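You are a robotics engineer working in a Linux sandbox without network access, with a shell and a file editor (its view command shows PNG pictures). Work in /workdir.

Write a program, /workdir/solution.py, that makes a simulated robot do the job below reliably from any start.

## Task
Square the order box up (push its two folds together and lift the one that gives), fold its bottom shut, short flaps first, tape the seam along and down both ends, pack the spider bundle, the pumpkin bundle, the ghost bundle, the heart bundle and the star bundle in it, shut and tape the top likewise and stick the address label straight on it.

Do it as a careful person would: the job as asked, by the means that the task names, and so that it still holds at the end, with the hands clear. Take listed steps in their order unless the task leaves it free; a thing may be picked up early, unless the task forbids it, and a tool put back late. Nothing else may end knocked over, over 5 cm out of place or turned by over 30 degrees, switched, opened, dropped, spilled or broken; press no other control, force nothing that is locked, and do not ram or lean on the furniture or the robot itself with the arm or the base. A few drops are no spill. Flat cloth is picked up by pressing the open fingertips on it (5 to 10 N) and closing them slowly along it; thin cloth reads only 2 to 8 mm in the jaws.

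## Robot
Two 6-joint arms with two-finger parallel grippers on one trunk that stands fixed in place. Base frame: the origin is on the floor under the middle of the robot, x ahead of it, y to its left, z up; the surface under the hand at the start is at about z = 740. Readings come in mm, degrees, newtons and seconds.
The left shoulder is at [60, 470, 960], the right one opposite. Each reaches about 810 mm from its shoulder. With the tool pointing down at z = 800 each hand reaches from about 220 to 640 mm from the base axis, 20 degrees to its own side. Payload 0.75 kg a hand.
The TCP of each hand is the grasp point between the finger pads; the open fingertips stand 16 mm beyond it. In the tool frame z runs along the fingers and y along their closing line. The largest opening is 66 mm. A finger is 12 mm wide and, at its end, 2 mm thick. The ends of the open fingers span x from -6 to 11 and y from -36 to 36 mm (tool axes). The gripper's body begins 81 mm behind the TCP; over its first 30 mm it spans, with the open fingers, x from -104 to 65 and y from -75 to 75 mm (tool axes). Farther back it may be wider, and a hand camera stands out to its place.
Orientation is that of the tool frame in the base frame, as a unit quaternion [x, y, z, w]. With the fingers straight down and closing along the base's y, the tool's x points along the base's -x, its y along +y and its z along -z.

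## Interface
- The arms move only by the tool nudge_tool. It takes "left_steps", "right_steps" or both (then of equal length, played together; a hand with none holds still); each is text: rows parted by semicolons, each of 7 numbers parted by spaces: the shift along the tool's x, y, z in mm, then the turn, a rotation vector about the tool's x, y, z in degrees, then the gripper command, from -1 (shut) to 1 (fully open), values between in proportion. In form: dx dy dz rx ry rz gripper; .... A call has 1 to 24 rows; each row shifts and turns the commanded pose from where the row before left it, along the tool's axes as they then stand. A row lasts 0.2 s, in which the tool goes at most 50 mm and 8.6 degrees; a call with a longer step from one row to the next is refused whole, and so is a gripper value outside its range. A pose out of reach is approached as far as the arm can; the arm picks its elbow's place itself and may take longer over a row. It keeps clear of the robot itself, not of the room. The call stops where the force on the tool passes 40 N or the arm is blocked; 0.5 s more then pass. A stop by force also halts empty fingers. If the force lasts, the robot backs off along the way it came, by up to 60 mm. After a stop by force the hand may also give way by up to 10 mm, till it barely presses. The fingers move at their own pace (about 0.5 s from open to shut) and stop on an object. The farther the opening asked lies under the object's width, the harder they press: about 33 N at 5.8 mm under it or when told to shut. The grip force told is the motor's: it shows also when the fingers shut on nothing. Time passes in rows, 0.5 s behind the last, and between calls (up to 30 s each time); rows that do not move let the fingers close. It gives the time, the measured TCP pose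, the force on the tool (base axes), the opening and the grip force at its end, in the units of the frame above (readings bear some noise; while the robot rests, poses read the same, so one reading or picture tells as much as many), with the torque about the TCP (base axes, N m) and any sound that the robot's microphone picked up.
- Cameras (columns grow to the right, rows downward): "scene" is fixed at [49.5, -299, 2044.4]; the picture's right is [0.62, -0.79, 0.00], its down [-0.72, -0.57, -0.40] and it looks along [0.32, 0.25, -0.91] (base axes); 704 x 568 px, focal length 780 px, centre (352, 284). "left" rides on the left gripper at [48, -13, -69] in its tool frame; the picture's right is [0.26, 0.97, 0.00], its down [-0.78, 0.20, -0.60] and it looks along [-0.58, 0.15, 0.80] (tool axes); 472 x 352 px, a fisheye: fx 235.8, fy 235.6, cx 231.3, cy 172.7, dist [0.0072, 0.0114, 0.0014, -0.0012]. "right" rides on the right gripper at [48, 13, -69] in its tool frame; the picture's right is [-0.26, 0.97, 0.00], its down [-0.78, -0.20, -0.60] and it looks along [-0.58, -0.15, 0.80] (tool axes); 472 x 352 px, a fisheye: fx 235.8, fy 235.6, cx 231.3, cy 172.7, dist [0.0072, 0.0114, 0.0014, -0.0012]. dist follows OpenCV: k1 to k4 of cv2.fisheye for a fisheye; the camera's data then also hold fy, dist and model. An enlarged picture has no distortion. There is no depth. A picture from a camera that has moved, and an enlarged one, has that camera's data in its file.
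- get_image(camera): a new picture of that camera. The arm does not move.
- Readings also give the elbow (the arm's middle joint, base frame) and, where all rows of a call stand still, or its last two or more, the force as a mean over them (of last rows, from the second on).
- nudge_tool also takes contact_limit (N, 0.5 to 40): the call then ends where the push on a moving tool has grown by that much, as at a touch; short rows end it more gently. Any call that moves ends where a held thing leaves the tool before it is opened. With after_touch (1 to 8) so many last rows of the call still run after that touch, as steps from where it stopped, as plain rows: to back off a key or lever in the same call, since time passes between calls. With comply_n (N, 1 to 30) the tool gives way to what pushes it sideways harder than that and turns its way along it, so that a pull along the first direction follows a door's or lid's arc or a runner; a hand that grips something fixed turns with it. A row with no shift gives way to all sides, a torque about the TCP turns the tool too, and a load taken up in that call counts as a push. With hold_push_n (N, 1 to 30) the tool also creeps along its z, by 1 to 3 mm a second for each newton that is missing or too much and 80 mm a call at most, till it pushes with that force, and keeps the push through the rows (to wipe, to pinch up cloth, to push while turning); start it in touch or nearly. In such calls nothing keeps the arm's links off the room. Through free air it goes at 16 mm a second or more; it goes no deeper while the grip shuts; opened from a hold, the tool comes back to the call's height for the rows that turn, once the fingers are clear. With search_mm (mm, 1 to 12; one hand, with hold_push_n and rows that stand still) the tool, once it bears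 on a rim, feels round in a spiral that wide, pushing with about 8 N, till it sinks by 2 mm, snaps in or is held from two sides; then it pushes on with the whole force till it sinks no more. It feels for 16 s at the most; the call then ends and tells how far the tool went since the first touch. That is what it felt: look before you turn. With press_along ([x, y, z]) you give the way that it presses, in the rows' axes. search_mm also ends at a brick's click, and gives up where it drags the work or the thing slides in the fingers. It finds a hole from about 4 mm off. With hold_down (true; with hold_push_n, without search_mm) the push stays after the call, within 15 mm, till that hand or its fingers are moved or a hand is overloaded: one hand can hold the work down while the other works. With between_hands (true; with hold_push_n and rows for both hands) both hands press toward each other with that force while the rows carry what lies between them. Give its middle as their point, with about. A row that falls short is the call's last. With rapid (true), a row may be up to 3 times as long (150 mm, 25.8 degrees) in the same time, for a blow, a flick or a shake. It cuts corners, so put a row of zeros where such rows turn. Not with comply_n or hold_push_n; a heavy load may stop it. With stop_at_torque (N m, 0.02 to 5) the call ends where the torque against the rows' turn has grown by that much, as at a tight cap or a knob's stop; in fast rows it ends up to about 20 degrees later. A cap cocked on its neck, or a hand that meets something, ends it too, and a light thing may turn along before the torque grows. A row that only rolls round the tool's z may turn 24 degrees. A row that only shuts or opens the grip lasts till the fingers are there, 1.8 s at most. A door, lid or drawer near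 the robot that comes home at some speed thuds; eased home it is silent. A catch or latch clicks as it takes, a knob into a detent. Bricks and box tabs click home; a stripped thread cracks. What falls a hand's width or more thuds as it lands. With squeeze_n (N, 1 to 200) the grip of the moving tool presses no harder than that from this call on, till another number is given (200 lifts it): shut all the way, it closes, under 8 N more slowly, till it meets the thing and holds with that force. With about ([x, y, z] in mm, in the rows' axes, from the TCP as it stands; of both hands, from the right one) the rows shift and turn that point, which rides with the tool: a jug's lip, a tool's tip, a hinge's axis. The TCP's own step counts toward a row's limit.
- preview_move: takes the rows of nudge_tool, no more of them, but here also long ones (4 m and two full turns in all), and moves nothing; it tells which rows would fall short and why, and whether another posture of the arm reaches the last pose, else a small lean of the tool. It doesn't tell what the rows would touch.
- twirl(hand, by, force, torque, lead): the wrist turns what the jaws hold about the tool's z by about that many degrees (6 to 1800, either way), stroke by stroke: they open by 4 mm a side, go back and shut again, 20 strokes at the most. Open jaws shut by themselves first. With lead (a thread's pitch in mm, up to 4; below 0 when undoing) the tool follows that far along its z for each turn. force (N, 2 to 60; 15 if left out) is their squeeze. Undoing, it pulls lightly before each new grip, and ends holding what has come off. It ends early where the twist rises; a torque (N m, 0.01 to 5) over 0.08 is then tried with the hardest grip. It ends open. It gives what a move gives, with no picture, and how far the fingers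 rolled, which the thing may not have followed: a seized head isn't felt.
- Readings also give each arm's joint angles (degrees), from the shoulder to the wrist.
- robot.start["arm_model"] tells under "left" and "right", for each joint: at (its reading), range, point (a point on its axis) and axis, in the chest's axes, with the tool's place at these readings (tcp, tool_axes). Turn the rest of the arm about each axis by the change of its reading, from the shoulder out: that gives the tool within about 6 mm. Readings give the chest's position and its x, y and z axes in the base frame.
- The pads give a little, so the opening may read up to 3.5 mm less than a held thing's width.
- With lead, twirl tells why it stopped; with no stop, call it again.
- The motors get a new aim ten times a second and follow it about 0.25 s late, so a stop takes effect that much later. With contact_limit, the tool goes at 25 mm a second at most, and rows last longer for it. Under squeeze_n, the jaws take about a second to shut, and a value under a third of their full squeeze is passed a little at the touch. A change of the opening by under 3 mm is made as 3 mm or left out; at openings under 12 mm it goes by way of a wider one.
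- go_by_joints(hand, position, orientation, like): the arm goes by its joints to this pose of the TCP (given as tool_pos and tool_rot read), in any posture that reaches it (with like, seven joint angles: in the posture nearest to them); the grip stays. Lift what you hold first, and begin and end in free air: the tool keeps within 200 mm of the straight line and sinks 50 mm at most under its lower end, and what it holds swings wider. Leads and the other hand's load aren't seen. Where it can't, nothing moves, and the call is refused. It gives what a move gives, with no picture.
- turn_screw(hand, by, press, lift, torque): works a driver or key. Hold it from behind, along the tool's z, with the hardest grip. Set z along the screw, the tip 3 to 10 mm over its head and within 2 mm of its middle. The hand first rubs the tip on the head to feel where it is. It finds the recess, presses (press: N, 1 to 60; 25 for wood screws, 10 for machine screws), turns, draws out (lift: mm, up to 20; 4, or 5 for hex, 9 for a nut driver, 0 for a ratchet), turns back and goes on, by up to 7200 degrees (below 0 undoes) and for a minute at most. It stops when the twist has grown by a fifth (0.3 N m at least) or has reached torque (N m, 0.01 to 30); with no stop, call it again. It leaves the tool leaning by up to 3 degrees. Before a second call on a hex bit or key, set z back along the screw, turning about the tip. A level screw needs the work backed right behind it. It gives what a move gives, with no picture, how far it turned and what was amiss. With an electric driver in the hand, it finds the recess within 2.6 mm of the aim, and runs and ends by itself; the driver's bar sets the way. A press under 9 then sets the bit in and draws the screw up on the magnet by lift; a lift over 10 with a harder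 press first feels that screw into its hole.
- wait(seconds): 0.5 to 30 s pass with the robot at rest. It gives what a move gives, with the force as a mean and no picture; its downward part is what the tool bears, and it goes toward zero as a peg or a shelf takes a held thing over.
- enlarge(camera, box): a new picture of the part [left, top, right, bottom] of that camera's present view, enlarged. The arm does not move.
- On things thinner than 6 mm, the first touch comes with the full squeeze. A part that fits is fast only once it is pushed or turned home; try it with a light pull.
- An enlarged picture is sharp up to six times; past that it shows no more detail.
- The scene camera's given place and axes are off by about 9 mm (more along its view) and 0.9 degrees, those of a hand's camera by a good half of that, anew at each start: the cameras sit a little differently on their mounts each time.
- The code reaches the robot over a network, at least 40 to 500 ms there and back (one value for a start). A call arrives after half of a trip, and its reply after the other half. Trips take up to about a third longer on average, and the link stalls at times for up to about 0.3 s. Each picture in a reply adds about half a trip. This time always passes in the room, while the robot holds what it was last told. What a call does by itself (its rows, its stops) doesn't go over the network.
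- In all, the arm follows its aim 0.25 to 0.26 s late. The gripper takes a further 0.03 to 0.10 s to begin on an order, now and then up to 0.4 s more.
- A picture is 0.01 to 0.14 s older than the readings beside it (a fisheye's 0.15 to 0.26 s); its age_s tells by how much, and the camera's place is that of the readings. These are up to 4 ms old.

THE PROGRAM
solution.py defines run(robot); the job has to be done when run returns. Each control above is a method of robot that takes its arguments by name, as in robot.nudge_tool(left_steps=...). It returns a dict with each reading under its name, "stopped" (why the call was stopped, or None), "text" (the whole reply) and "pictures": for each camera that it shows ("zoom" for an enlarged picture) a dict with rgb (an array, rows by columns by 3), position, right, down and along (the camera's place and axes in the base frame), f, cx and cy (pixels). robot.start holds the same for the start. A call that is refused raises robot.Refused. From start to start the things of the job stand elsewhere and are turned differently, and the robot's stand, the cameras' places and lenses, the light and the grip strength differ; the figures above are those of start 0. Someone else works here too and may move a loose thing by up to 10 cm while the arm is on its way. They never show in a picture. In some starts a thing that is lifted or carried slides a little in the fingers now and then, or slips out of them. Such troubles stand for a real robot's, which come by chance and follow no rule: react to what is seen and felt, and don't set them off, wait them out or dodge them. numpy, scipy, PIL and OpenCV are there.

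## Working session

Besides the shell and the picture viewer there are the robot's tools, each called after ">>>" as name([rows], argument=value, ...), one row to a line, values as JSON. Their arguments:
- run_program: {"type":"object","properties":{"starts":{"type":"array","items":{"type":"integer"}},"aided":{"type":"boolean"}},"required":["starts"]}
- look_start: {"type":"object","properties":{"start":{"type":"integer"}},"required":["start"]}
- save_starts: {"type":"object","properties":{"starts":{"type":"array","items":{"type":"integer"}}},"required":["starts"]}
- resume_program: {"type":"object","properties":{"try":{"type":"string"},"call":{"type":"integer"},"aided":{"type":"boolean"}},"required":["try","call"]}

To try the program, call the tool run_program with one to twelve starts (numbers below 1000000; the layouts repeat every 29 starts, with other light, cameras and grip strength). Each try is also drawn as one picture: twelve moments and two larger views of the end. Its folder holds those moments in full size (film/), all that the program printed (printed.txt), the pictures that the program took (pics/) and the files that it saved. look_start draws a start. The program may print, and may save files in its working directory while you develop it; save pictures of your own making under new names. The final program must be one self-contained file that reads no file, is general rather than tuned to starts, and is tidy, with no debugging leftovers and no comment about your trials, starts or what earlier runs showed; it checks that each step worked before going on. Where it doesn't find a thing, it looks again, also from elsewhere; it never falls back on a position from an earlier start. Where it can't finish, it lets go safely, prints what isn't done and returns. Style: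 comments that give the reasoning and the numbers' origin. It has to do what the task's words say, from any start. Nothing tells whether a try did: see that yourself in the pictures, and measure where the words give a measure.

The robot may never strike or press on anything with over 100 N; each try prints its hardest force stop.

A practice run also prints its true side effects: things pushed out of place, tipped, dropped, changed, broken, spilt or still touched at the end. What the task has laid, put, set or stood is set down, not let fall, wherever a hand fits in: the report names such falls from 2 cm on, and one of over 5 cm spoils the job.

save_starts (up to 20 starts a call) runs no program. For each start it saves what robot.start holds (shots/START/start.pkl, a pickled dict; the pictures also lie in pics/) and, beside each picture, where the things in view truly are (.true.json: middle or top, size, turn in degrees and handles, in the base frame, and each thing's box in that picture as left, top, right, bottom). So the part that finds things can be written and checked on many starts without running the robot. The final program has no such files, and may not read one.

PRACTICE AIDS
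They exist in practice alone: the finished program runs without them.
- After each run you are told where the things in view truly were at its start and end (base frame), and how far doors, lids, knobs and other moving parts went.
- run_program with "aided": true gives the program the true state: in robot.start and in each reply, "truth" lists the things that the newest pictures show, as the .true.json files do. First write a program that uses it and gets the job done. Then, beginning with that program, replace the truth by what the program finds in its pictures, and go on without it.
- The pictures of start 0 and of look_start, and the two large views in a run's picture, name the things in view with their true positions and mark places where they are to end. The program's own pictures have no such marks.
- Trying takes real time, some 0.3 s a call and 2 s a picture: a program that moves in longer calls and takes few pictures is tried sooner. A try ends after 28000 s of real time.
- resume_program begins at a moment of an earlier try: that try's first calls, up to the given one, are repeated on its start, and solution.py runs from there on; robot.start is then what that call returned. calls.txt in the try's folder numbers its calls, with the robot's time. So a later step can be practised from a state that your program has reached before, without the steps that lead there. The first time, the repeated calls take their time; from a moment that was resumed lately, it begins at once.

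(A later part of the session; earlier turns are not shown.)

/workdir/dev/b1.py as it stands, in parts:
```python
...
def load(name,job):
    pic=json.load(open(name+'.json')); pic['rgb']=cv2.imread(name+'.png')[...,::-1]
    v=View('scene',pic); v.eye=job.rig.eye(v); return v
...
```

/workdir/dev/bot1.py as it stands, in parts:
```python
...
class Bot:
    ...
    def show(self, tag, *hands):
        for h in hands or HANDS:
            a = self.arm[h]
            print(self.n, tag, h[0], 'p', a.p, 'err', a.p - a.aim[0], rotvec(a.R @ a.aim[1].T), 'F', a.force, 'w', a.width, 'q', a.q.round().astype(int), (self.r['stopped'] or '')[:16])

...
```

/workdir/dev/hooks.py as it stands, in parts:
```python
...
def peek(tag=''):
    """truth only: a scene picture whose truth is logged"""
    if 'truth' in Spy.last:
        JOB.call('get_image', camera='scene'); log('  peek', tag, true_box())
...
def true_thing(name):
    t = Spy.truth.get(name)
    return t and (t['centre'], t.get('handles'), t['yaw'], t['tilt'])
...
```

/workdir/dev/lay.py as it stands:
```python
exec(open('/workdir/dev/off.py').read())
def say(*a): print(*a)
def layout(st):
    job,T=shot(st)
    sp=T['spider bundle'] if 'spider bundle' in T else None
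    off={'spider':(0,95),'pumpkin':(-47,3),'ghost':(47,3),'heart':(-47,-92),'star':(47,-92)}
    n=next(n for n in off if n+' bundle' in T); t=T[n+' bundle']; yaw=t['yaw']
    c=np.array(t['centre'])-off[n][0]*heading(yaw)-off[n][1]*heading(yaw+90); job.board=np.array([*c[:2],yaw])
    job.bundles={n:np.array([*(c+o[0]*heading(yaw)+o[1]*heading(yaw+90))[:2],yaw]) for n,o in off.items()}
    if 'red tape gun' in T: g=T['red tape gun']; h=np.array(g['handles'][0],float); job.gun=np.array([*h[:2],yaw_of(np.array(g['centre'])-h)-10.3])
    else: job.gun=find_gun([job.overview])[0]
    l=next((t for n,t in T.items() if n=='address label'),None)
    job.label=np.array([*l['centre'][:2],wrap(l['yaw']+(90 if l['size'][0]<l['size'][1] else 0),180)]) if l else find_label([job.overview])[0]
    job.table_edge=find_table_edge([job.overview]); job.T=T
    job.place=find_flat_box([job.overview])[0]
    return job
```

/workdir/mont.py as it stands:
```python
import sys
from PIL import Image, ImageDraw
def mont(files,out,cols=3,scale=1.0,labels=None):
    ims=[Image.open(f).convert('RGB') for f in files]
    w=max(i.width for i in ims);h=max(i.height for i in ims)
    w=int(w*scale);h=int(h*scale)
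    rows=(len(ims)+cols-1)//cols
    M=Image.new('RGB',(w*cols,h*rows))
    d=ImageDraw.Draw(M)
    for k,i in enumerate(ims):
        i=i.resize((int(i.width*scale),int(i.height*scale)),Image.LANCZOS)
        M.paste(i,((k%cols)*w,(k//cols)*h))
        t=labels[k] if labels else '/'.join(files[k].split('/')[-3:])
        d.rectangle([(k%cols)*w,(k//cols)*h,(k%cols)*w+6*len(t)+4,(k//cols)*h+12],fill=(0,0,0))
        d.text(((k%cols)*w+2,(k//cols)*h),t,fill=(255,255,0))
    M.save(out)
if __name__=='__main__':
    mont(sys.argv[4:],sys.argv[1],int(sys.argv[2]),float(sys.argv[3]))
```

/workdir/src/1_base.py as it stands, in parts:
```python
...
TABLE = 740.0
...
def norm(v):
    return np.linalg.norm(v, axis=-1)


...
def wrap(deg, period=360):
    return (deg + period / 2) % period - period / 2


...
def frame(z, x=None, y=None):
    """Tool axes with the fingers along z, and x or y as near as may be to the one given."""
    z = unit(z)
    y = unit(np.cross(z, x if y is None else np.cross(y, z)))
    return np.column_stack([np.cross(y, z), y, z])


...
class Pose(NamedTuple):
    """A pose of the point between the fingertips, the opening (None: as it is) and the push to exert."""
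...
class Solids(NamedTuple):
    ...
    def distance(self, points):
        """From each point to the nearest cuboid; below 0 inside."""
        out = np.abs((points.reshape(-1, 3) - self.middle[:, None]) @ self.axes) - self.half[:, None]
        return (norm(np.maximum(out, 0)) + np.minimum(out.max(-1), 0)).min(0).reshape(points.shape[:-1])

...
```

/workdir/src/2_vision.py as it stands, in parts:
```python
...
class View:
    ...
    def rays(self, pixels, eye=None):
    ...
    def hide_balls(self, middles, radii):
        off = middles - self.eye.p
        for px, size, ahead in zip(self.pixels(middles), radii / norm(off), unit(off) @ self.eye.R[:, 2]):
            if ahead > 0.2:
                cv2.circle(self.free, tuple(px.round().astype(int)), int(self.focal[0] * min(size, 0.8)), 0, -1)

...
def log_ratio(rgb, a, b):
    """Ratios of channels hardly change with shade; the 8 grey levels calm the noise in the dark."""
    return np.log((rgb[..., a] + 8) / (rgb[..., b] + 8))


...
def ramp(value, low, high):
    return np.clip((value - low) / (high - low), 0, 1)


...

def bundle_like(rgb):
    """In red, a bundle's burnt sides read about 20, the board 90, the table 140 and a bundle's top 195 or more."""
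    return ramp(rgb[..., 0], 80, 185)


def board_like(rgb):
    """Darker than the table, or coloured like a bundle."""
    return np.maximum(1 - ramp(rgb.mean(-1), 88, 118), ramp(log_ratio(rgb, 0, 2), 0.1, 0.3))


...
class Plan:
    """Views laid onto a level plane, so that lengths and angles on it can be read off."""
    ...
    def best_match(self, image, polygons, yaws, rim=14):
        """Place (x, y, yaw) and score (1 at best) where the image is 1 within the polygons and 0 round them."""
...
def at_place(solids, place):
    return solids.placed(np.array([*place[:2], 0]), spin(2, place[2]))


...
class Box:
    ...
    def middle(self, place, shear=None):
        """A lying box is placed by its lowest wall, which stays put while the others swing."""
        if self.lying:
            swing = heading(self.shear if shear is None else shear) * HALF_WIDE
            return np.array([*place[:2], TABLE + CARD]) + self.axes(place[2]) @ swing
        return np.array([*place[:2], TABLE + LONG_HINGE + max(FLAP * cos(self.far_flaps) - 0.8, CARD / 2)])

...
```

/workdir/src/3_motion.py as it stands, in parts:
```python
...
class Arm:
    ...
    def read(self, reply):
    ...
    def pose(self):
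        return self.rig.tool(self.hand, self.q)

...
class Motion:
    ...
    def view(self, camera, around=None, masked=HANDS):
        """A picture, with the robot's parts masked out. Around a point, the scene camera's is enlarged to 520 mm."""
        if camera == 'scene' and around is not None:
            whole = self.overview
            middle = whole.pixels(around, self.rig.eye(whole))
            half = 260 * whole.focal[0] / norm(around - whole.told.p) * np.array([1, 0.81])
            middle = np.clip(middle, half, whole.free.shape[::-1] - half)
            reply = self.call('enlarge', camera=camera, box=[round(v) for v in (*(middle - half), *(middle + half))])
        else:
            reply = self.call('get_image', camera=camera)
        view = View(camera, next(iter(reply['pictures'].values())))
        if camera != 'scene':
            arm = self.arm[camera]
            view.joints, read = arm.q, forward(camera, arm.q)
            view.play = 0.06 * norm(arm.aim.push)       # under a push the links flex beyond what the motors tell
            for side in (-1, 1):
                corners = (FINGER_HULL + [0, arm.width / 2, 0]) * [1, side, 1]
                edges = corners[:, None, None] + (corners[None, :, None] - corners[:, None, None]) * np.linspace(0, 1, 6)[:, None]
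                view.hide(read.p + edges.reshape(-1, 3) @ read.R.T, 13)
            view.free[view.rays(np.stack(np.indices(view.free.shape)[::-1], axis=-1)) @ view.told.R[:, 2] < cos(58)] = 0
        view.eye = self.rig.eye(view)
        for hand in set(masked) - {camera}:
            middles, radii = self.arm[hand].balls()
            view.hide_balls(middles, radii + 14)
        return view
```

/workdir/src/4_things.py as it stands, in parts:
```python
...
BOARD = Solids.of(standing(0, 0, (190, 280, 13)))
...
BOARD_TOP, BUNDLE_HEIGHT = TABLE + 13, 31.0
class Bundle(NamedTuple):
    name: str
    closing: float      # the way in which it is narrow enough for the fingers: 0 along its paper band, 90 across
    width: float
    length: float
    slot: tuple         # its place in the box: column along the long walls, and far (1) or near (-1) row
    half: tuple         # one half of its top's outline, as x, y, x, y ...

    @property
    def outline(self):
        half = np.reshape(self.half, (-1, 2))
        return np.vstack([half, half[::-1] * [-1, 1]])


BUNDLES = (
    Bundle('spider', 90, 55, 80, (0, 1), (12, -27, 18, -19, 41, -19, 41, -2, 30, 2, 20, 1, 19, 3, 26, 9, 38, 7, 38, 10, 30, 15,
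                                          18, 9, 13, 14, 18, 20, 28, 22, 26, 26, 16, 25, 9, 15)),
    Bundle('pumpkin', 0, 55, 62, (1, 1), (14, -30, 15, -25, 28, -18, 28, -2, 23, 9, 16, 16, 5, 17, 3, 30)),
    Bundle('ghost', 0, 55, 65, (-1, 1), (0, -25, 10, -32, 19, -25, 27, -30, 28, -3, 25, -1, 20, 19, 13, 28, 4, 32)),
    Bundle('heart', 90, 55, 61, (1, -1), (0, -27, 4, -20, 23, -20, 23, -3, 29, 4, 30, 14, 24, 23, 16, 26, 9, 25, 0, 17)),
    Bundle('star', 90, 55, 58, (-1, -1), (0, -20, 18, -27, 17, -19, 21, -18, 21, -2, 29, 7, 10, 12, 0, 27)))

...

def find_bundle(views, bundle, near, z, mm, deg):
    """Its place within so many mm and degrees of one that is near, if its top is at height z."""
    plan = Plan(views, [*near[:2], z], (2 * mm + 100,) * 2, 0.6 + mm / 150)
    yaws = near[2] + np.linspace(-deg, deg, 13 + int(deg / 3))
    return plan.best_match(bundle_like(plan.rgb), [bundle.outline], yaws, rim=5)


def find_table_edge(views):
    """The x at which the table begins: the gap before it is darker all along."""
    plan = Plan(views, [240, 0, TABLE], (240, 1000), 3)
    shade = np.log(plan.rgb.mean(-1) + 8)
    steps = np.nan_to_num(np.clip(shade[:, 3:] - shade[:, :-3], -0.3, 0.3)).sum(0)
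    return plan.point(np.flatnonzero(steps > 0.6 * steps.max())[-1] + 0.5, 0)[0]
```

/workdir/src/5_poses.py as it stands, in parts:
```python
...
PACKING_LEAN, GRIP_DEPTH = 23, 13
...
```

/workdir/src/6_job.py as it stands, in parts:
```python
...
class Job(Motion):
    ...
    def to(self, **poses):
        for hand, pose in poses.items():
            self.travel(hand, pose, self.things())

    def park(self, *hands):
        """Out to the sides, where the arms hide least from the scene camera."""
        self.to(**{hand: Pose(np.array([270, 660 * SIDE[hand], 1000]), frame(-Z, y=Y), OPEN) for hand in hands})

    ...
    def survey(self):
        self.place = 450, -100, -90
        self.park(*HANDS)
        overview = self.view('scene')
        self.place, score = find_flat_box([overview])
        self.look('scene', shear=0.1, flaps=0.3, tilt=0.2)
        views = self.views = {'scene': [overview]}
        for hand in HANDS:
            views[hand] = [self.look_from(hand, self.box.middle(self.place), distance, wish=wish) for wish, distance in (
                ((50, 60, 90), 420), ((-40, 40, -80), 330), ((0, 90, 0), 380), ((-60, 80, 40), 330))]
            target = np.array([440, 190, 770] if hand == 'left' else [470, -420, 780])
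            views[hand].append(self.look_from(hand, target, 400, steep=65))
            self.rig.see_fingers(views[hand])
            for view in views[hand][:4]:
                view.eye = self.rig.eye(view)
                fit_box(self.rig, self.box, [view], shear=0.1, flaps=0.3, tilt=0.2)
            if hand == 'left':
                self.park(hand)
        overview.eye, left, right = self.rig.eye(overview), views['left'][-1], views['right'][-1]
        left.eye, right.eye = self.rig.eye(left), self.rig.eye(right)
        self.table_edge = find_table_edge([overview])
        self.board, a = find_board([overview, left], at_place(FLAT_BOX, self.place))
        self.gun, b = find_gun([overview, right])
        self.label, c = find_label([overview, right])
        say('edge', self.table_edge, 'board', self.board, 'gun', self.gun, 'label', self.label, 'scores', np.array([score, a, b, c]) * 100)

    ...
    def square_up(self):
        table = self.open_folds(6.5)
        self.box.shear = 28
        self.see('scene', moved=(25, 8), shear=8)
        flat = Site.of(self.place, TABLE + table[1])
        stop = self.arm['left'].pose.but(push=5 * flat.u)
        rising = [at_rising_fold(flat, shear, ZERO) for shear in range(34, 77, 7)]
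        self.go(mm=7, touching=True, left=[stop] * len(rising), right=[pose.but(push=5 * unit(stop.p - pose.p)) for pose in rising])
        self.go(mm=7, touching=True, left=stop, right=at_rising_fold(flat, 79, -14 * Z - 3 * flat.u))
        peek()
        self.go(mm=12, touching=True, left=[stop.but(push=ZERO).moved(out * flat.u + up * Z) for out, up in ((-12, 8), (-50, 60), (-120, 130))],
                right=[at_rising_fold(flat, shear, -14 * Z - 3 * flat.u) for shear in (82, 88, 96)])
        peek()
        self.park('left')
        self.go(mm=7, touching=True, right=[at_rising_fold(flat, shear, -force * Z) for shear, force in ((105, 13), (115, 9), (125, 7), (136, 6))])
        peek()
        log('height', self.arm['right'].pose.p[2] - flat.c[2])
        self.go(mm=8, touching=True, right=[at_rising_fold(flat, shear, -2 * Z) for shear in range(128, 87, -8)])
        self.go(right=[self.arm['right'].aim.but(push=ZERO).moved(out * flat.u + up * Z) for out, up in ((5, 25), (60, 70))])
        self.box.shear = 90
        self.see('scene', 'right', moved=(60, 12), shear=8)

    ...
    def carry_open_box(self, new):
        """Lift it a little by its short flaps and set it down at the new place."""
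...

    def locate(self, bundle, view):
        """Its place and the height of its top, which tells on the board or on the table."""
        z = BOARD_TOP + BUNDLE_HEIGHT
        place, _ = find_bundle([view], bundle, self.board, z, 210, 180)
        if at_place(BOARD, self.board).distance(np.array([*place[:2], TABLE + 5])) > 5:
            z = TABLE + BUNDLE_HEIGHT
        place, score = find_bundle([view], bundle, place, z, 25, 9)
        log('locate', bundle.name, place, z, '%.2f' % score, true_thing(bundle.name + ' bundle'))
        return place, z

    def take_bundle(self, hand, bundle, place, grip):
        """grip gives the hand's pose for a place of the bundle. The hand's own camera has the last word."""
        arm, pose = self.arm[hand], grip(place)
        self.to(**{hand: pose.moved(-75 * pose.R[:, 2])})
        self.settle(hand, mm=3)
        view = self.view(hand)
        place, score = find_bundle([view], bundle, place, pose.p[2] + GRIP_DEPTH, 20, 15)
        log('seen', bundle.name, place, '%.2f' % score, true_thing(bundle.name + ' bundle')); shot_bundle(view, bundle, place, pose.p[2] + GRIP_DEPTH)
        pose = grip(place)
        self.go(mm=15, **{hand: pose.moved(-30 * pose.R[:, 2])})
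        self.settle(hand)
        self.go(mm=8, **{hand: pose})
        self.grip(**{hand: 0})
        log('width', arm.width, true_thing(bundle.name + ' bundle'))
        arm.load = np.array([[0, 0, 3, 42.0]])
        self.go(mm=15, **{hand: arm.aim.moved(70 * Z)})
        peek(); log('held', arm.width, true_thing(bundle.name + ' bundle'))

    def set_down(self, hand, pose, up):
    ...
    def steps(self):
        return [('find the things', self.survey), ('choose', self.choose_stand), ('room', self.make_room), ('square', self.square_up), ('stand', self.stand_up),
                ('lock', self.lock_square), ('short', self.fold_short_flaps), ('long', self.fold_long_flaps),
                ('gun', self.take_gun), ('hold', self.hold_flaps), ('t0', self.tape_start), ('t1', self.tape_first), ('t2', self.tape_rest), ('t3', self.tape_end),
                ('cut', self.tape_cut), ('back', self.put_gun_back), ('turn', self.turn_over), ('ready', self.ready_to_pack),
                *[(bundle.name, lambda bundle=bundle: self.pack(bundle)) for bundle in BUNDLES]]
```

```bash
cd /workdir; cat lg; grep -vE '^[0-9]+ (to/travel|park/to|.*/settle)' runs/068_start12/log.txt | cut -c1-210 | head -70; python3 mont.py v/a.png 3 1 runs/068_start12/fit_3[3-9]*_[lr].jpg runs/068_start12/fit_4*_[lr].jpg
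```

```text
#!/bin/sh
# lg RUN [tail lines] [grep -v pattern]: compact log
f=$(ls -d /workdir/runs/$1_* | head -1)/log.txt
sed -e 's/_run_code\///; s/| wall \[[^]]*\] //; s/ \(bt\|ft\|lt\|rt\|bb\|fb\|lb\|rb\)=-\?[01]\b//g; s/\[ */[/g; s/  */ /g' $f | grep -v "${3:-^$}" | tail -n ${2:-60} | cut -c1-${4:-210}
306 resumed /workdir/runs/066_start12/state_306_518.2.pkl
306 ===== 17 ready
306 packing [ 440. -190.  -90.] [320. -20.  90.] 8.463137463573787
312   fit l+r+s ok  155 0.85 s1 [ 388.9 -201.1  -90. ] shear 89 [-0. -0.  1.  1.] | wall [ 312.1 -199.9  788.2] | true front [ 463. -202.  787.] yaw -90.0 tilt 90 bt=-0 b=89 ft=1 lt=-0 l=91 rb=90 rt=0 r=91
313 ready_to_pack/carry_open_box l [391 -68 875] err [1.7 1.4 1. ] F [-4  6  0] w 50 q [53 48 52 16 63 48] | r [ 388 -312  880] err [-0.8  0.5  0.8] F [0 0 2] w 50 q [ 26   8 112   0  59  24]
314 carry_open_box/grip l [391 -69 875] err [ 2.3 -0.4  0.2] F [-1  2  0] w 0 q [54 48 52 15 62 48] | r [ 388 -313  878] err [-1.1  0.3 -1.2] F [1 0 5] w 2 q [ 26   9 112   0  59  24]
315 ready_to_pack/carry_open_box l [438 -57 872] err [-2.   1.1 -1.8] F [ 0 -1  1] w 0 q [49 55 38 16 70 44] | r [ 440 -304  878] err [-0.5 -2.3 -0.1] F [1 0 4] w 2 q [ 24  17 100   0  62  22]
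316   peek  front [ 513. -191.  787.] yaw -88.0 tilt 90 bt=-0 ft=1 lb=90 lt=1 l=91 rb=90 rt=0 r=91
317 carry_open_box/grip l [438 -56 870] err [-1.8  1.5 -4. ] F [-1  1  1] w 50 q [49 55 38 16 70 44] | r [ 440 -304  878] err [-0.2 -2.4 -0.1] F [-1  0  0] w 50 q [ 24  17 100   0  62  22]
318 ready_to_pack/carry_open_box l [438 -26 933] err [-2.5  0.5 -9.8] F [ 5 -8  1] w 50 q [47 46 43 17 75 44] | r [ 440 -304  953] err [ 0.5 -2.2 -1.3] F [ 1  0 -2] w 50 q [24 12 92  0 76 22]
321   fit l+r+s ok  151 0.89 s1 [ 437.3 -193.3  -88.6] shear 89 [-0. -0.  1.  2.] | wall [ 360.5 -194.3  788.2] | true front [ 513. -193.  787.] yaw -88.0 tilt 90 bt=-0 b=89 ft=1 lt=2 l=91 rb=90 rt=0 r=91
325 locate spider [ 352.4  157.1 -256.8] 784.0 0.64 ([350.0, 157.0, 769.0], None, 104.0, 0)
325 locate pumpkin [453.1 133.1 100.6] 784.0 0.74 ([450.0, 133.0, 769.0], None, 104.0, 0)
325 locate ghost [ 458.4  133.1 -155.6] 784.0 0.70 ([428.0, 224.0, 769.0], None, 104.0, 0)
325 locate heart [ 543.9  153.9 -256.8] 784.0 0.85 ([543.0, 155.0, 769.0], None, 104.0, 0)
325 locate star [ 523.1  246.4 -256.8] 784.0 0.83 ([520.0, 246.0, 769.0], None, 104.0, 0)
326 ===== 18 spider
326 how 0 23 0 0 9.0
329 seen spider [ 353.5  157.5 -255.9] 0.65 ([350.0, 157.0, 769.0], None, 104.0, 0)
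330 hand_over/take_bundle l [355 146 799] err [-1.8  0.2  0.3] F [0 0 1] w 66 q [ 52  44  74 -11  85 159]
333 hand_over/take_bundle l [354 156 774] err [ 0.2 -1.1  2.9] F [ 1 -1  2] w 66 q [ 51  45  78 -10  81 159]
334 take_bundle/grip l [354 157 773] err [ 0.3 -0.2  1.7] F [-3  2 11] w 43 q [ 51  44  78 -10  80 158]
334 width 42.9 ([345.0, 151.0, 769.0], None, 111.0, 0)
335 hand_over/take_bundle l [353 157 837] err [-0.5 -0.5 -4.2] F [ 1 -1 -3] w 42 q [ 51  38  76 -10  88 157]
336   peek  front [ 513. -193.  787.] yaw -88.0 tilt 90 bt=-0 lb=90 lt=2 l=91
336 held 42.4 ([345.0, 152.0, 833.0], None, 110.0, 4)
339 hand_over/set_down l [318 -18 772] err [-1.6  1.7 -0. ] F [ 0 -1  1] w 42 q [ 70  47  73 -28  57  84]
340 hand_over/set_down l [319 -19 761] err [-1.   1.4  4.1] F [-3  3  7] w 42 q [ 70  49  73 -28  55  85]
341 set_down/grip l [319 -19 761] err [-0.7  1.3  4.3] F [0 2 0] w 66 q [ 70  49  73 -28  55  85]
342 hand_over/set_down l [319 -20 843] err [-1.4  0.1 -4.3] F [ 1  0 -2] w 66 q [ 70  41  70 -25  65  79]
350 seen spider [310.9 -10.8   9.7] 0.18 ([312.0, -10.0, 755.0], None, 10.0, 0)
351 stow/take_bundle r [307 -11 789] err [0.8 1.  3.2] F [0 0 2] w 66 q [ 70  37  89 -28  45  77]
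353 stow/take_bundle r [318  -8 759] err [-0.2  2.1  1.2] F [-2 -4  2] w 66 q [ 69  41  87 -29  42  78]
354 take_bundle/grip r [318  -7 759] err [0.4 2.8 1.4] F [-2 -3  8] w 43 q [ 69  41  87 -29  42  78]
354 width 43.0 ([310.0, -3.0, 756.0], None, 13.0, 1)
355 stow/take_bundle r [317 -11 821] err [-0.5 -1.8 -6.9] F [ 0  0 -3] w 42 q [ 69  34  86 -25  50  72]
356   peek  front [ 513. -193.  787.] yaw -88.0 tilt 90 bb=90 bt=-0 b=89 fb=90 lb=90 lt=2 l=91
356 held 41.5 ([310.0, -7.0, 818.0], None, 12.0, 7)
359   fit r+s ok  160 0.68 s0 [ 437.2 -193.6  -88.6] shear 89 [-0. -0.  1.  2.] | wall [ 360.5 -194.4  788.2] | true front [ 513. -193.  787.] yaw -88.0 tilt 90 bt=-0 b=89 fb=90 ft=1 lt=2 l=91 rt=0 r=91
360 pack/stow r [ 473 -193  934] err [ 0.4 -0.7  4.3] F [0 0 1] w 42 q [ 40  16  93 -17  53  46]
363 pack/stow r [ 473 -193  843] err [ 0.4 -0.3  2.8] F [1 1 0] w 42 q [ 40  24 100 -23  39  53]
365 stow/set_down r [ 472 -193  786] err [-0.3  0.2  0.8] F [1 1 1] w 42 q [ 40  31 102 -27  31  59]
366 stow/set_down r [ 470 -194  769] err [-2.  -1.5 -1.5] F [ 0 -1  2] w 42 q [ 40  33 102 -29  30  60]
367 set_down/grip r [ 470 -194  768] err [-2.5 -1.  -2.3] F [-3 -2  2] w 66 q [ 40  33 102 -29  30  61]
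368 stow/set_down r [ 472 -192  957] err [ 0.1  0.6 -2.6] F [ 1  0 -2] w 66 q [ 40  15  90 -16  57  44]
369   peek  front [ 513. -193.  787.] yaw -88.0 tilt 90 bt=-0 b=89 fb=90 ft=1 lt=2 l=91 rt=0 r=91
369 stowed u -7 e 29 z [743.0, 774.0] yaw 91 tilt 0
370 ===== 19 pumpkin
370 how 0 23 0 0 9.0
374 seen pumpkin [455.  133.5  99.7] 0.54 ([450.0, 133.0, 769.0], None, 104.0, 0)
375 hand_over/take_bundle l [441 133 800] err [-2.2  0.9  1.4] F [-3  3  2] w 66 q [ 50  35  91 -29  47  77]
379 hand_over/take_bundle l [453 134 774] err [-1.9  0.8  2.8] F [-4  2  1] w 66 q [ 48  39  90 -30  44  78]
380 take_bundle/grip l [457 132 774] err [ 1.7 -1.3  2.7] F [-3  3  4] w 53 q [ 48  39  89 -30  44  77]
380 width 52.9 ([453.0, 132.0, 769.0], None, 104.0, 0)
381 hand_over/take_bundle l [454 134 836] err [-1.1  0.8 -5.4] F [ 0  0 -3] w 53 q [ 48  32  87 -26  53  71]
382   peek  front [ 513. -193.  787.] yaw -88.0 tilt 90 bt=-0 b=89 ft=1 lt=2 l=91 rt=0 r=91
382 held 52.9 ([450.0, 134.0, 831.0], None, 103.0, 1)
386 hand_over/set_down l [321 -17 771] err [ 1.3  2.7 -1.2] F [ 1 -2  1] w 53 q [ 70  48  73 -28  57  85]
387 hand_over/set_down l [321 -17 760] err [1.4 2.7 2.7] F [-2  6  6] w 53 q [ 70  49  73 -29  55  86]
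388 set_down/grip l [322 -18 760] err [1.6 2.4 2.7] F [-1  1  0] w 66 q [ 70  49  73 -29  55  86]
389 hand_over/set_down l [320 -19 842] err [-0.   1.3 -5.1] F [ 0  0 -3] w 66 q [ 70  41  70 -25  65  79]
393 seen pumpkin [318.9 -18.1  87.4] 0.21 ([318.0, -19.0, 755.0], None, 94.0, 0)
394 stow/take_bundle r [308 -17 787] err [1.1 0.7 1.3] F [-2 -5  1] w 66 q [ 71  39  85 -28  51  89]
396 stow/take_bundle r [318 -19 759] err [-0.6 -0.7  1.3] F [-2 -4  1] w 66 q [ 69  43  85 -29  49  89]
397 take_bundle/grip r [320 -16 759] err [1.2 1.7 0.6] F [-1 -4  1] w 52 q [ 69  43  84 -29  48  89]
397 width 52.5 ([320.0, -18.0, 755.0], None, 94.0, 0)
398 stow/take_bundle r [320 -20 821] err [ 0.6 -2.  -6.6] F [ 0  0 -3] w 52 q [ 69  36  83 -26  56  84]
399   peek  front [ 513. -193.  787.] yaw -88.0 tilt 90 bb=90 bt=-0 b=89 fb=90 lb=90 lt=2 l=91
399 held 52.5 ([318.0, -21.0, 818.0], None, 95.0, 1)
402   fit r+s ok  122 0.67 s1 [ 437.2 -193.4  -88.6] shear 89 [ 0. -1.  1.  2.] | wall [ 360.4 -193.8  788.2] | true front [ 513. -193.  787.] yaw -88.0 tilt 90 bt=-0 b=89 fb=90 ft=1 lt=2 rb=90 rt=0 r=91
```

View /workdir/v/a.png

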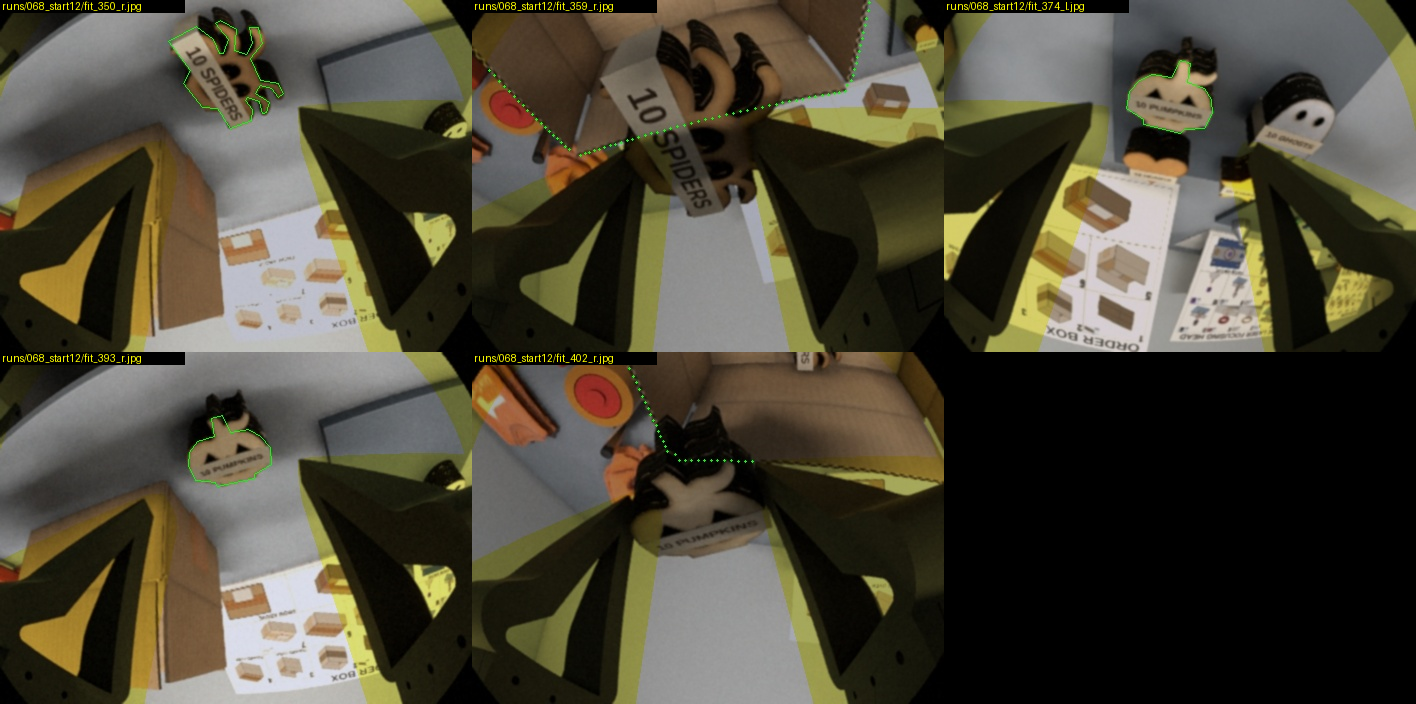

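```bash
cd /workdir; ./lg 068 12 | grep -E 'stowed|set_down|!!'
```

```text
406 stow/set_down r [474 -259 795] err [0.4 0. 0.6] F [0 1 1] w 52 q [41 31 101 -41 47 62]
407 stow/set_down r [475 -258 782] err [1.4 0.9 2.7] F [1 1 3] w 52 q [41 33 102 -42 46 64]
408 set_down/grip r [475 -258 782] err [1.7 0.8 2.8] F [0 0 1] w 66 q [41 33 102 -43 46 65]
409 stow/set_down r [474 -259 966] err [0.6 -0.7 -2.4] F [0 0 -3] w 66 q [40 16 90 -31 70 42]
410 stowed u 70 e 36 z [747.0, 778.0] yaw 193 tilt 0
```

```bash
cd /workdir; for d in runs/0[0-9][0-9]_*; do echo "$(stat -c '%w' $d | cut -c12-19) $(basename $d) $(tail -1 $d/calls.txt | cut -d' ' -f1-2)"; done | awk 'NR<=6 || NR>44' | column -c 200
```

```text
(no output)
```

```bash
cd /workdir; for d in runs/0[0-9][0-9]_*; do echo "$(stat -c '%w' $d | cut -c12-19) $(stat -c '%y' $d/film | cut -c12-19) $(basename $d) $(tail -1 $d/calls.txt | cut -d' ' -f1-2)"; done | awk 'NR<=5 || NR>38' | paste - - - ; head -c 600 runs/068_start12/printed.txt; ls -la --time-style=full-iso runs/068_start12 | head -12; ps aux --sort=-%cpu | head -5 | cut -c1-160
```

```text
12:02:58 12:03:27 003_start0 12 6.7	12:06:23 12:07:18 004_start0 42 50.3	12:10:20 12:10:54 005_start0 11 20.0
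12:12:37 12:13:49 006_start0 27 31.2	12:16:24 12:17:31 007_start2 22 32.1	14:20:33 14:24:15 039_start2 71 149.2
14:20:36 14:24:12 039_start5 71 141.8	15:01:58 15:03:28 040_start0 28 66.9	15:01:58 15:03:28 040_start12 28 60.0
15:02:26 15:03:59 040_start26 28 66.6	15:01:58 15:03:31 040_start7 29 69.3	15:01:58 15:03:34 040_start9 30 65.9
15:15:35 15:20:48 041_start12 69 126.9	15:25:44 15:30:37 042_start12 72 129.6	15:32:34 15:35:55 043_start12 94 172.9
15:36:51 15:40:06 044_start12 130 227.3	15:46:25 15:47:51 045_start12 122 213.0	15:48:26 15:48:45 046_start12 122 213.0
15:49:38 15:52:24 047_start12 166 294.9	15:57:06 16:04:05 048_start12 205 365.3	16:05:46 16:09:23 049_start12 214 373.1
16:10:14 16:12:41 050_start12 236 406.4	16:17:53 16:20:31 051_start12 220 394.1	16:21:17 16:23:57 052_start12 243 412.5
16:28:02 16:31:30 053_start12 238 410.6	16:32:17 16:36:22 054_start12 236 407.1	16:46:19 16:55:02 055_start12 211 387.6
16:57:18 17:08:30 056_start12 278 466.5	17:12:48 17:21:16 057_start12 301 519.3	17:39:49 17:42:01 058_start12 229 388.1
17:44:37 17:48:10 059_start12 249 419.1	17:55:27 18:00:51 060_start12 280 469.4	18:12:48 18:15:45 061_start12 235 405.2
18:18:33 18:24:09 062_start12 337 553.5	18:25:20 18:27:18 063_start12 311 537.8	18:28:26 18:31:29 064_start12 311 551.7
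18:35:19 18:39:37 065_start12 293 497.5	18:41:38 18:43:26 066_start12 306 518.2	18:43:58 18:46:12 067_start12 316 537.2
18:56:32 19:00:49 068_start12 411 704.8		
mismatch [ 0.  -0.1  0. ] 518.2
306 resumed /workdir/runs/066_start12/state_306_518.2.pkl
306 packing [ 440. -190.  -90.] [320. -20.  90.] 8.463137463573787
18@326 19@370 20@411
total 117536
drwxr-xr-x  4 agent agent     4096 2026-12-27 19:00:49.942409424 +0000 .
drwxr-xr-x 75 agent agent     4096 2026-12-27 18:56:32.022398545 +0000 ..
-rw-r--r--  1 agent agent     8984 1970-01-01 00:00:00.000000000 +0000 calls.txt
drwxr-xr-x  2 agent agent     4096 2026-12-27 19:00:49.922409423 +0000 film
-rw-r--r--  1 agent agent  1189689 1970-01-01 00:00:00.000000000 +0000 film.png
-rw-r--r--  1 agent agent    39528 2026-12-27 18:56:55.064128177 +0000 fit_312_l.jpg
-rw-r--r--  1 agent agent    42865 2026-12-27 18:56:55.079743298 +0000 fit_312_r.jpg
-rw-r--r--  1 agent agent    81908 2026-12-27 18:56:55.098399518 +0000 fit_312_s.jpg
-rw-r--r--  1 agent agent    38624 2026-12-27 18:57:13.862178072 +0000 fit_321_l.jpg
-rw-r--r--  1 agent agent    44813 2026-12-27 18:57:13.877856013 +0000 fit_321_r.jpg
-rw-r--r--  1 agent agent    84007 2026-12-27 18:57:13.897250007 +0000 fit_321_s.jpg
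USER       PID %CPU %MEM    VSZ   RSS TTY      STAT START   TIME COMMAND
root         1  0.3  0.3  65860 13748 ?        S<Ll 11:51   1:17 /process_api --firecracker-init --addr 0.0.0.0:2024 --max-ws-buffer-size 32768 --block-local-co
root      4321  0.2  0.0      0     0 ?        I    14:51   0:36 [kdamond.0]
root      8213  0.0  0.0      0     0 ?        I    18:37   0:00 [kworker/0:0-cgroup_pidlist_destroy]
```

```bash
cd /workdir; df -h . | tail -1; python3 - <<'E'
s=open('src/4_things.py').read()
a=s.index('def find_bundle('); b=s.index('def find_table_edge(')
s=s[:a]+'''def find_bundle(view, bundle, middle, z):
    """Its rough place by outline and colour, if its top is at height z. In red, the board reads 90 and the table 140."""
    plan = Plan([view], [*middle[:2], z], (560, 560), 2)
    tinted = 1 - 0.7 * ramp(np.abs(log_ratio(plan.rgb, 0, 2) - bundle.tint), 0.12, 0.26 + bundle.tint)
    return plan.best_match(ramp(plan.rgb[..., 0], 80, 185) * tinted, [bundle.outline], range(0, 360, 6), rim=5)[0]


def refine_bundle(view, bundle, near, z):
    """Its place from a rough one; None if it is not there. It may lie in the hand's shadow, so its own top is the measure
    of brightness. Against its burnt sides the outline then scores 0.4 or more."""
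    plan = Plan([view], [*near[:2], z], (140, 140), 0.7)
    red = np.nan_to_num(plan.rgb[..., 0])
    top = np.percentile(red[70:130, 70:130], 70) + 1
    place, score = plan.best_match(ramp(red / top, 0.45, 0.9), [bundle.outline], near[2] + np.arange(-20, 21, 2), rim=5)
    log('refine', bundle.name, place, '%.2f' % score)
    return place if score > 0.2 and norm(place[:2] - near[:2]) < 25 else None


'''+s[b:]
s=s.replace("    width: float\n    length: float\n","    length: float       # at right angles to that\n    tint: float         # ln(red / blue) of its top\n")
for n,old,t in (('spider',"90, 55, 80,","90, 80, 0.72,"),('pumpkin',"0, 55, 62,","0, 62, 0.31,"),('ghost',"0, 55, 65,","0, 65, 0.0,"),('heart',"90, 55, 61,","90, 61, 0.9,"),('star',"90, 55, 58,","90, 58, 0.9,")):
    s=s.replace("'%s', %s"%(n,old),"'%s', %s"%(n,t))
open('src/4_things.py','w').write(s)
s=open('src/2_vision.py').read()
a=s.index('def bundle_like'); b=s.index('def board_like'); s=s[:a]+s[b:]
open('src/2_vision.py','w').write(s)
s=open('src/3_motion.py').read()
s=s.replace('''            view.free[view.rays(''','''            if arm.load is not None:
                view.hide_balls(read.p + arm.load[:, :3] @ read.R.T, arm.load[:, 3] + 8)
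            view.free[view.rays(''')
open('src/3_motion.py','w').write(s)
s=open('src/6_job.py').read()
s=s.replace("views = self.views = {","views = {")
a=s.index('    def locate('); b=s.index('    def take_bundle(')
s=s[:a]+'''    def locate(self, bundle, view):
        """Its place and the height of its top, which depends on whether it lies on the board or on the table."""
        z = BOARD_TOP + BUNDLE_HEIGHT
        place = find_bundle(view, bundle, self.board, z)
        if at_place(BOARD, self.board).distance(np.array([*place[:2], TABLE + 5])) > 5:
            z = TABLE + BUNDLE_HEIGHT
        place = refine_bundle(view, bundle, place, z)
        log('locate', bundle.name, place, z, true_thing(bundle.name + ' bundle'))
        return place, z

'''+s[b:]
s=s.replace('''        place, score = find_bundle([view], bundle, place, pose.p[2] + GRIP_DEPTH, 20, 15)
        log('seen', bundle.name, place, '%.2f' % score, true''','''        place = refine_bundle(view, bundle, place, pose.p[2] + GRIP_DEPTH)
        log('seen', bundle.name, place, true''')
s=s.replace("""        self.park('left')
        return self.spot""","""        self.to(left=Pose(np.array([340, 280, 950.0]), frame(-Z, x=Y)))
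        return self.spot""")
s=s.replace('''        peek(); log('held', arm.width, true_thing(bundle.name + ' bundle'))
''','''        log('held', arm.width, true_thing(bundle.name + ' bundle'))
''')
s=s.replace("for bundle in BUNDLES]]","for bundle in BUNDLES],\n                ('to stand', lambda: self.carry_open_box(self.stand)), ('short', self.fold_short_flaps), ('long', self.fold_long_flaps)]")
open('src/6_job.py','w').write(s)
E
cat > dev/b4.py <<'E'
exec(open('/workdir/dev/lay.py').read())
def log(*a): pass
bad=0
for st in range(29):
    job=layout(st); out=[]; v=job.overview
    for b in BUNDLES:
        p=find_bundle(v,b,job.board,784); d=p-job.bundles[b.name]; out.append('%s %4.0f %4.0f'%(b.name[:2],norm(d[:2]),wrap(d[2])))
    print(st,' | '.join(out))
E
python3 dev/b4.py
```

```text
/dev/vda        252G  4.8G   77G   6% /
0 sp   11    0 | pu   12   -6 | gh   12    0 | he   10    0 | st   13    0
1 sp    3   -2 | pu    4   -2 | gh    3   -2 | he    2   -2 | st    2   -2
2 sp  193  172 | pu  133   -8 | gh    6    4 | he    3   -2 | st    4   -2
3 sp   18   -1 | pu   18   -7 | gh   17   -1 | he   19   -1 | st   19 -157
4 sp  177 -180 | pu   14    0 | gh   17    0 | he   15    0 | st   79 -168
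5 sp    3    2 | pu    3   -4 | gh    3    2 | he    0    2 | st    3    2
6 sp   21   -1 | pu   20   -1 | gh   21   -1 | he   22   -1 | st   20   -1
7 sp   15    2 | pu   16   -4 | gh   13    2 | he   13    2 | st   13    2
8 sp   21    1 | pu   22    1 | gh   20    1 | he   19    1 | st   21    1
9 sp  192  -13 | pu   15   -1 | gh   22 -103 | he   13   -1 | st   16   -1
10 sp  280   30 | pu    7   -6 | gh   98 -132 | he    7    0 | st    8    0
11 sp   13    0 | pu   11   -6 | gh   11    0 | he   13    0 | st   11    0
12 sp  198 -164 | pu    7   -8 | gh    8    4 | he    7   -2 | st    7   -2
13 sp   11    1 | pu   12   -5 | gh    9    1 | he  105  175 | st   11    1
14 sp    7   -1 | pu    6   -1 | gh    6   -1 | he   96  143 | st    7   -1
15 sp   13   -2 | pu   79  154 | gh   15    4 | he   13    4 | st   15   -2
16 sp    7   -1 | pu    8   -7 | gh    9   -1 | he   13   -1 | st    9   -1
17 sp  136  105 | pu  135   -9 | gh   22   -3 | he   22   -3 | st   21   -3
18 sp   15    0 | pu   15   -6 | gh   97  102 | he   12    0 | st   96 -180
19 sp   10    1 | pu   12   -5 | gh  107  115 | he   12   -5 | st  114   13
20 sp   22    1 | pu  136  -11 | gh   22    1 | he   20    1 | st   22    1
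21 sp   15   -2 | pu   13   -2 | gh   13   -2 | he   90 -146 | st   14   -2
22 sp   18    1 | pu   17   -5 | gh   19    1 | he   17    1 | st   19    1
23 sp    8    0 | pu    7   -6 | gh    9    0 | he    9    0 | st    8    0
24 sp    3    3 | pu    1   -3 | gh    3   -3 | he    3   -3 | st    2   -3
25 sp    5    0 | pu    5    0 | gh    5    0 | he    2    0 | st    4    0
26 sp  196  165 | pu   17  165 | gh    6   -3 | he    5   -3 | st    8   -3
27 sp    9   -2 | pu    5   -2 | gh    8   -2 | he    6   -2 | st    8   -2
28 sp  193  174 | pu   11    0 | gh   11    0 | he   11    0 | st    9    0
```

```bash
cd /workdir; python3 - <<'E'
s=open('src/4_things.py').read()
s=s.replace('''    half: tuple         # one half of its top's outline, as x, y, x, y ...

    @property
    def outline(self):
        half = np.reshape(self.half, (-1, 2))
        return np.vstack([half, half[::-1] * [-1, 1]])
''','''    half: tuple         # the right half of its top's outline, as x, y, x, y ...
    only_right: tuple = ()

    @property
    def outline(self):
        half = np.reshape(self.half, (-1, 2))
        return np.vstack([np.reshape(self.half[:-4] + self.only_right + self.half[-4:], (-1, 2)), half[::-1] * [-1, 1]])
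''')
s=s.replace("16, 16, 5, 17, 3, 30))","16, 16, 5, 18, 2, 30), (21, 20, 21, 26, 16, 23, 7, 23))")
s=s.replace('''    tinted = 1 - 0.7 * ramp(np.abs(log_ratio(plan.rgb, 0, 2) - bundle.tint), 0.12, 0.26 + bundle.tint)
''','''    tint = log_ratio(plan.rgb, 0, 2)
    # Any tint between its top's and its paper band's, which is 0.17, will do.
    tinted = 1 - 0.7 * ramp(np.abs(tint - np.clip(tint, *sorted((bundle.tint, 0.17)))), 0.04, 0.16 + bundle.tint / 2)
''')
open('src/4_things.py','w').write(s)
E
python3 dev/b4.py | awk '{n=0; for(i=3;i<=NF;i+=4) if($i>30) n++; if(n) print}'
```

```text
2 sp    6   -2 | pu  136  148 | gh    6    4 | he    3   -2 | st    4   -2
4 sp   14    0 | pu   14    0 | gh   17    0 | he   15    0 | st  104   18
9 sp  117   -1 | pu   15   -1 | gh   22 -103 | he   13   -1 | st   16   -1
10 sp    6    0 | pu    7    0 | gh   97  102 | he    7    0 | st    8    0
12 sp  110   -2 | pu    7   -2 | gh   98  100 | he    7   -2 | st    7   -2
13 sp   11    1 | pu   12    1 | gh    9    1 | he  136 -179 | st    9    1
14 sp    7   -1 | pu    6   -1 | gh    6   -1 | he  133  179 | st    5   -1
15 sp   13   -2 | pu   79  154 | gh   15    4 | he   13    4 | st   15   -2
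18 sp   15    0 | pu   15    0 | gh   97  102 | he   14    0 | st   94 -180
19 sp   10    1 | pu   12    1 | gh  105  103 | he   12   -5 | st  115   19
20 sp   22    1 | pu   83  151 | gh   22    1 | he   83 -179 | st   22    1
21 sp   15   -2 | pu   13   -2 | gh   13   -2 | he   80  166 | st   14   -2
25 sp    5    0 | pu    5    0 | gh    5    0 | he  127 -180 | st    4    0
26 sp  111   -3 | pu    7   -3 | gh    6   -3 | he    5   -3 | st    8   -3
```

```bash
cd /workdir; cat > dev/b5.py <<'E'
exec(open('/workdir/dev/lay.py').read())
ims=[]
for st in (2,4,9,10,12,13,15,20):
    job=layout(st); ims.append(show(Plan([job.overview],[*job.board[:2],784],(360,360),1.2),1))
write(ims,4)
E
python3 dev/b5.py
```

```text
(no output)
```

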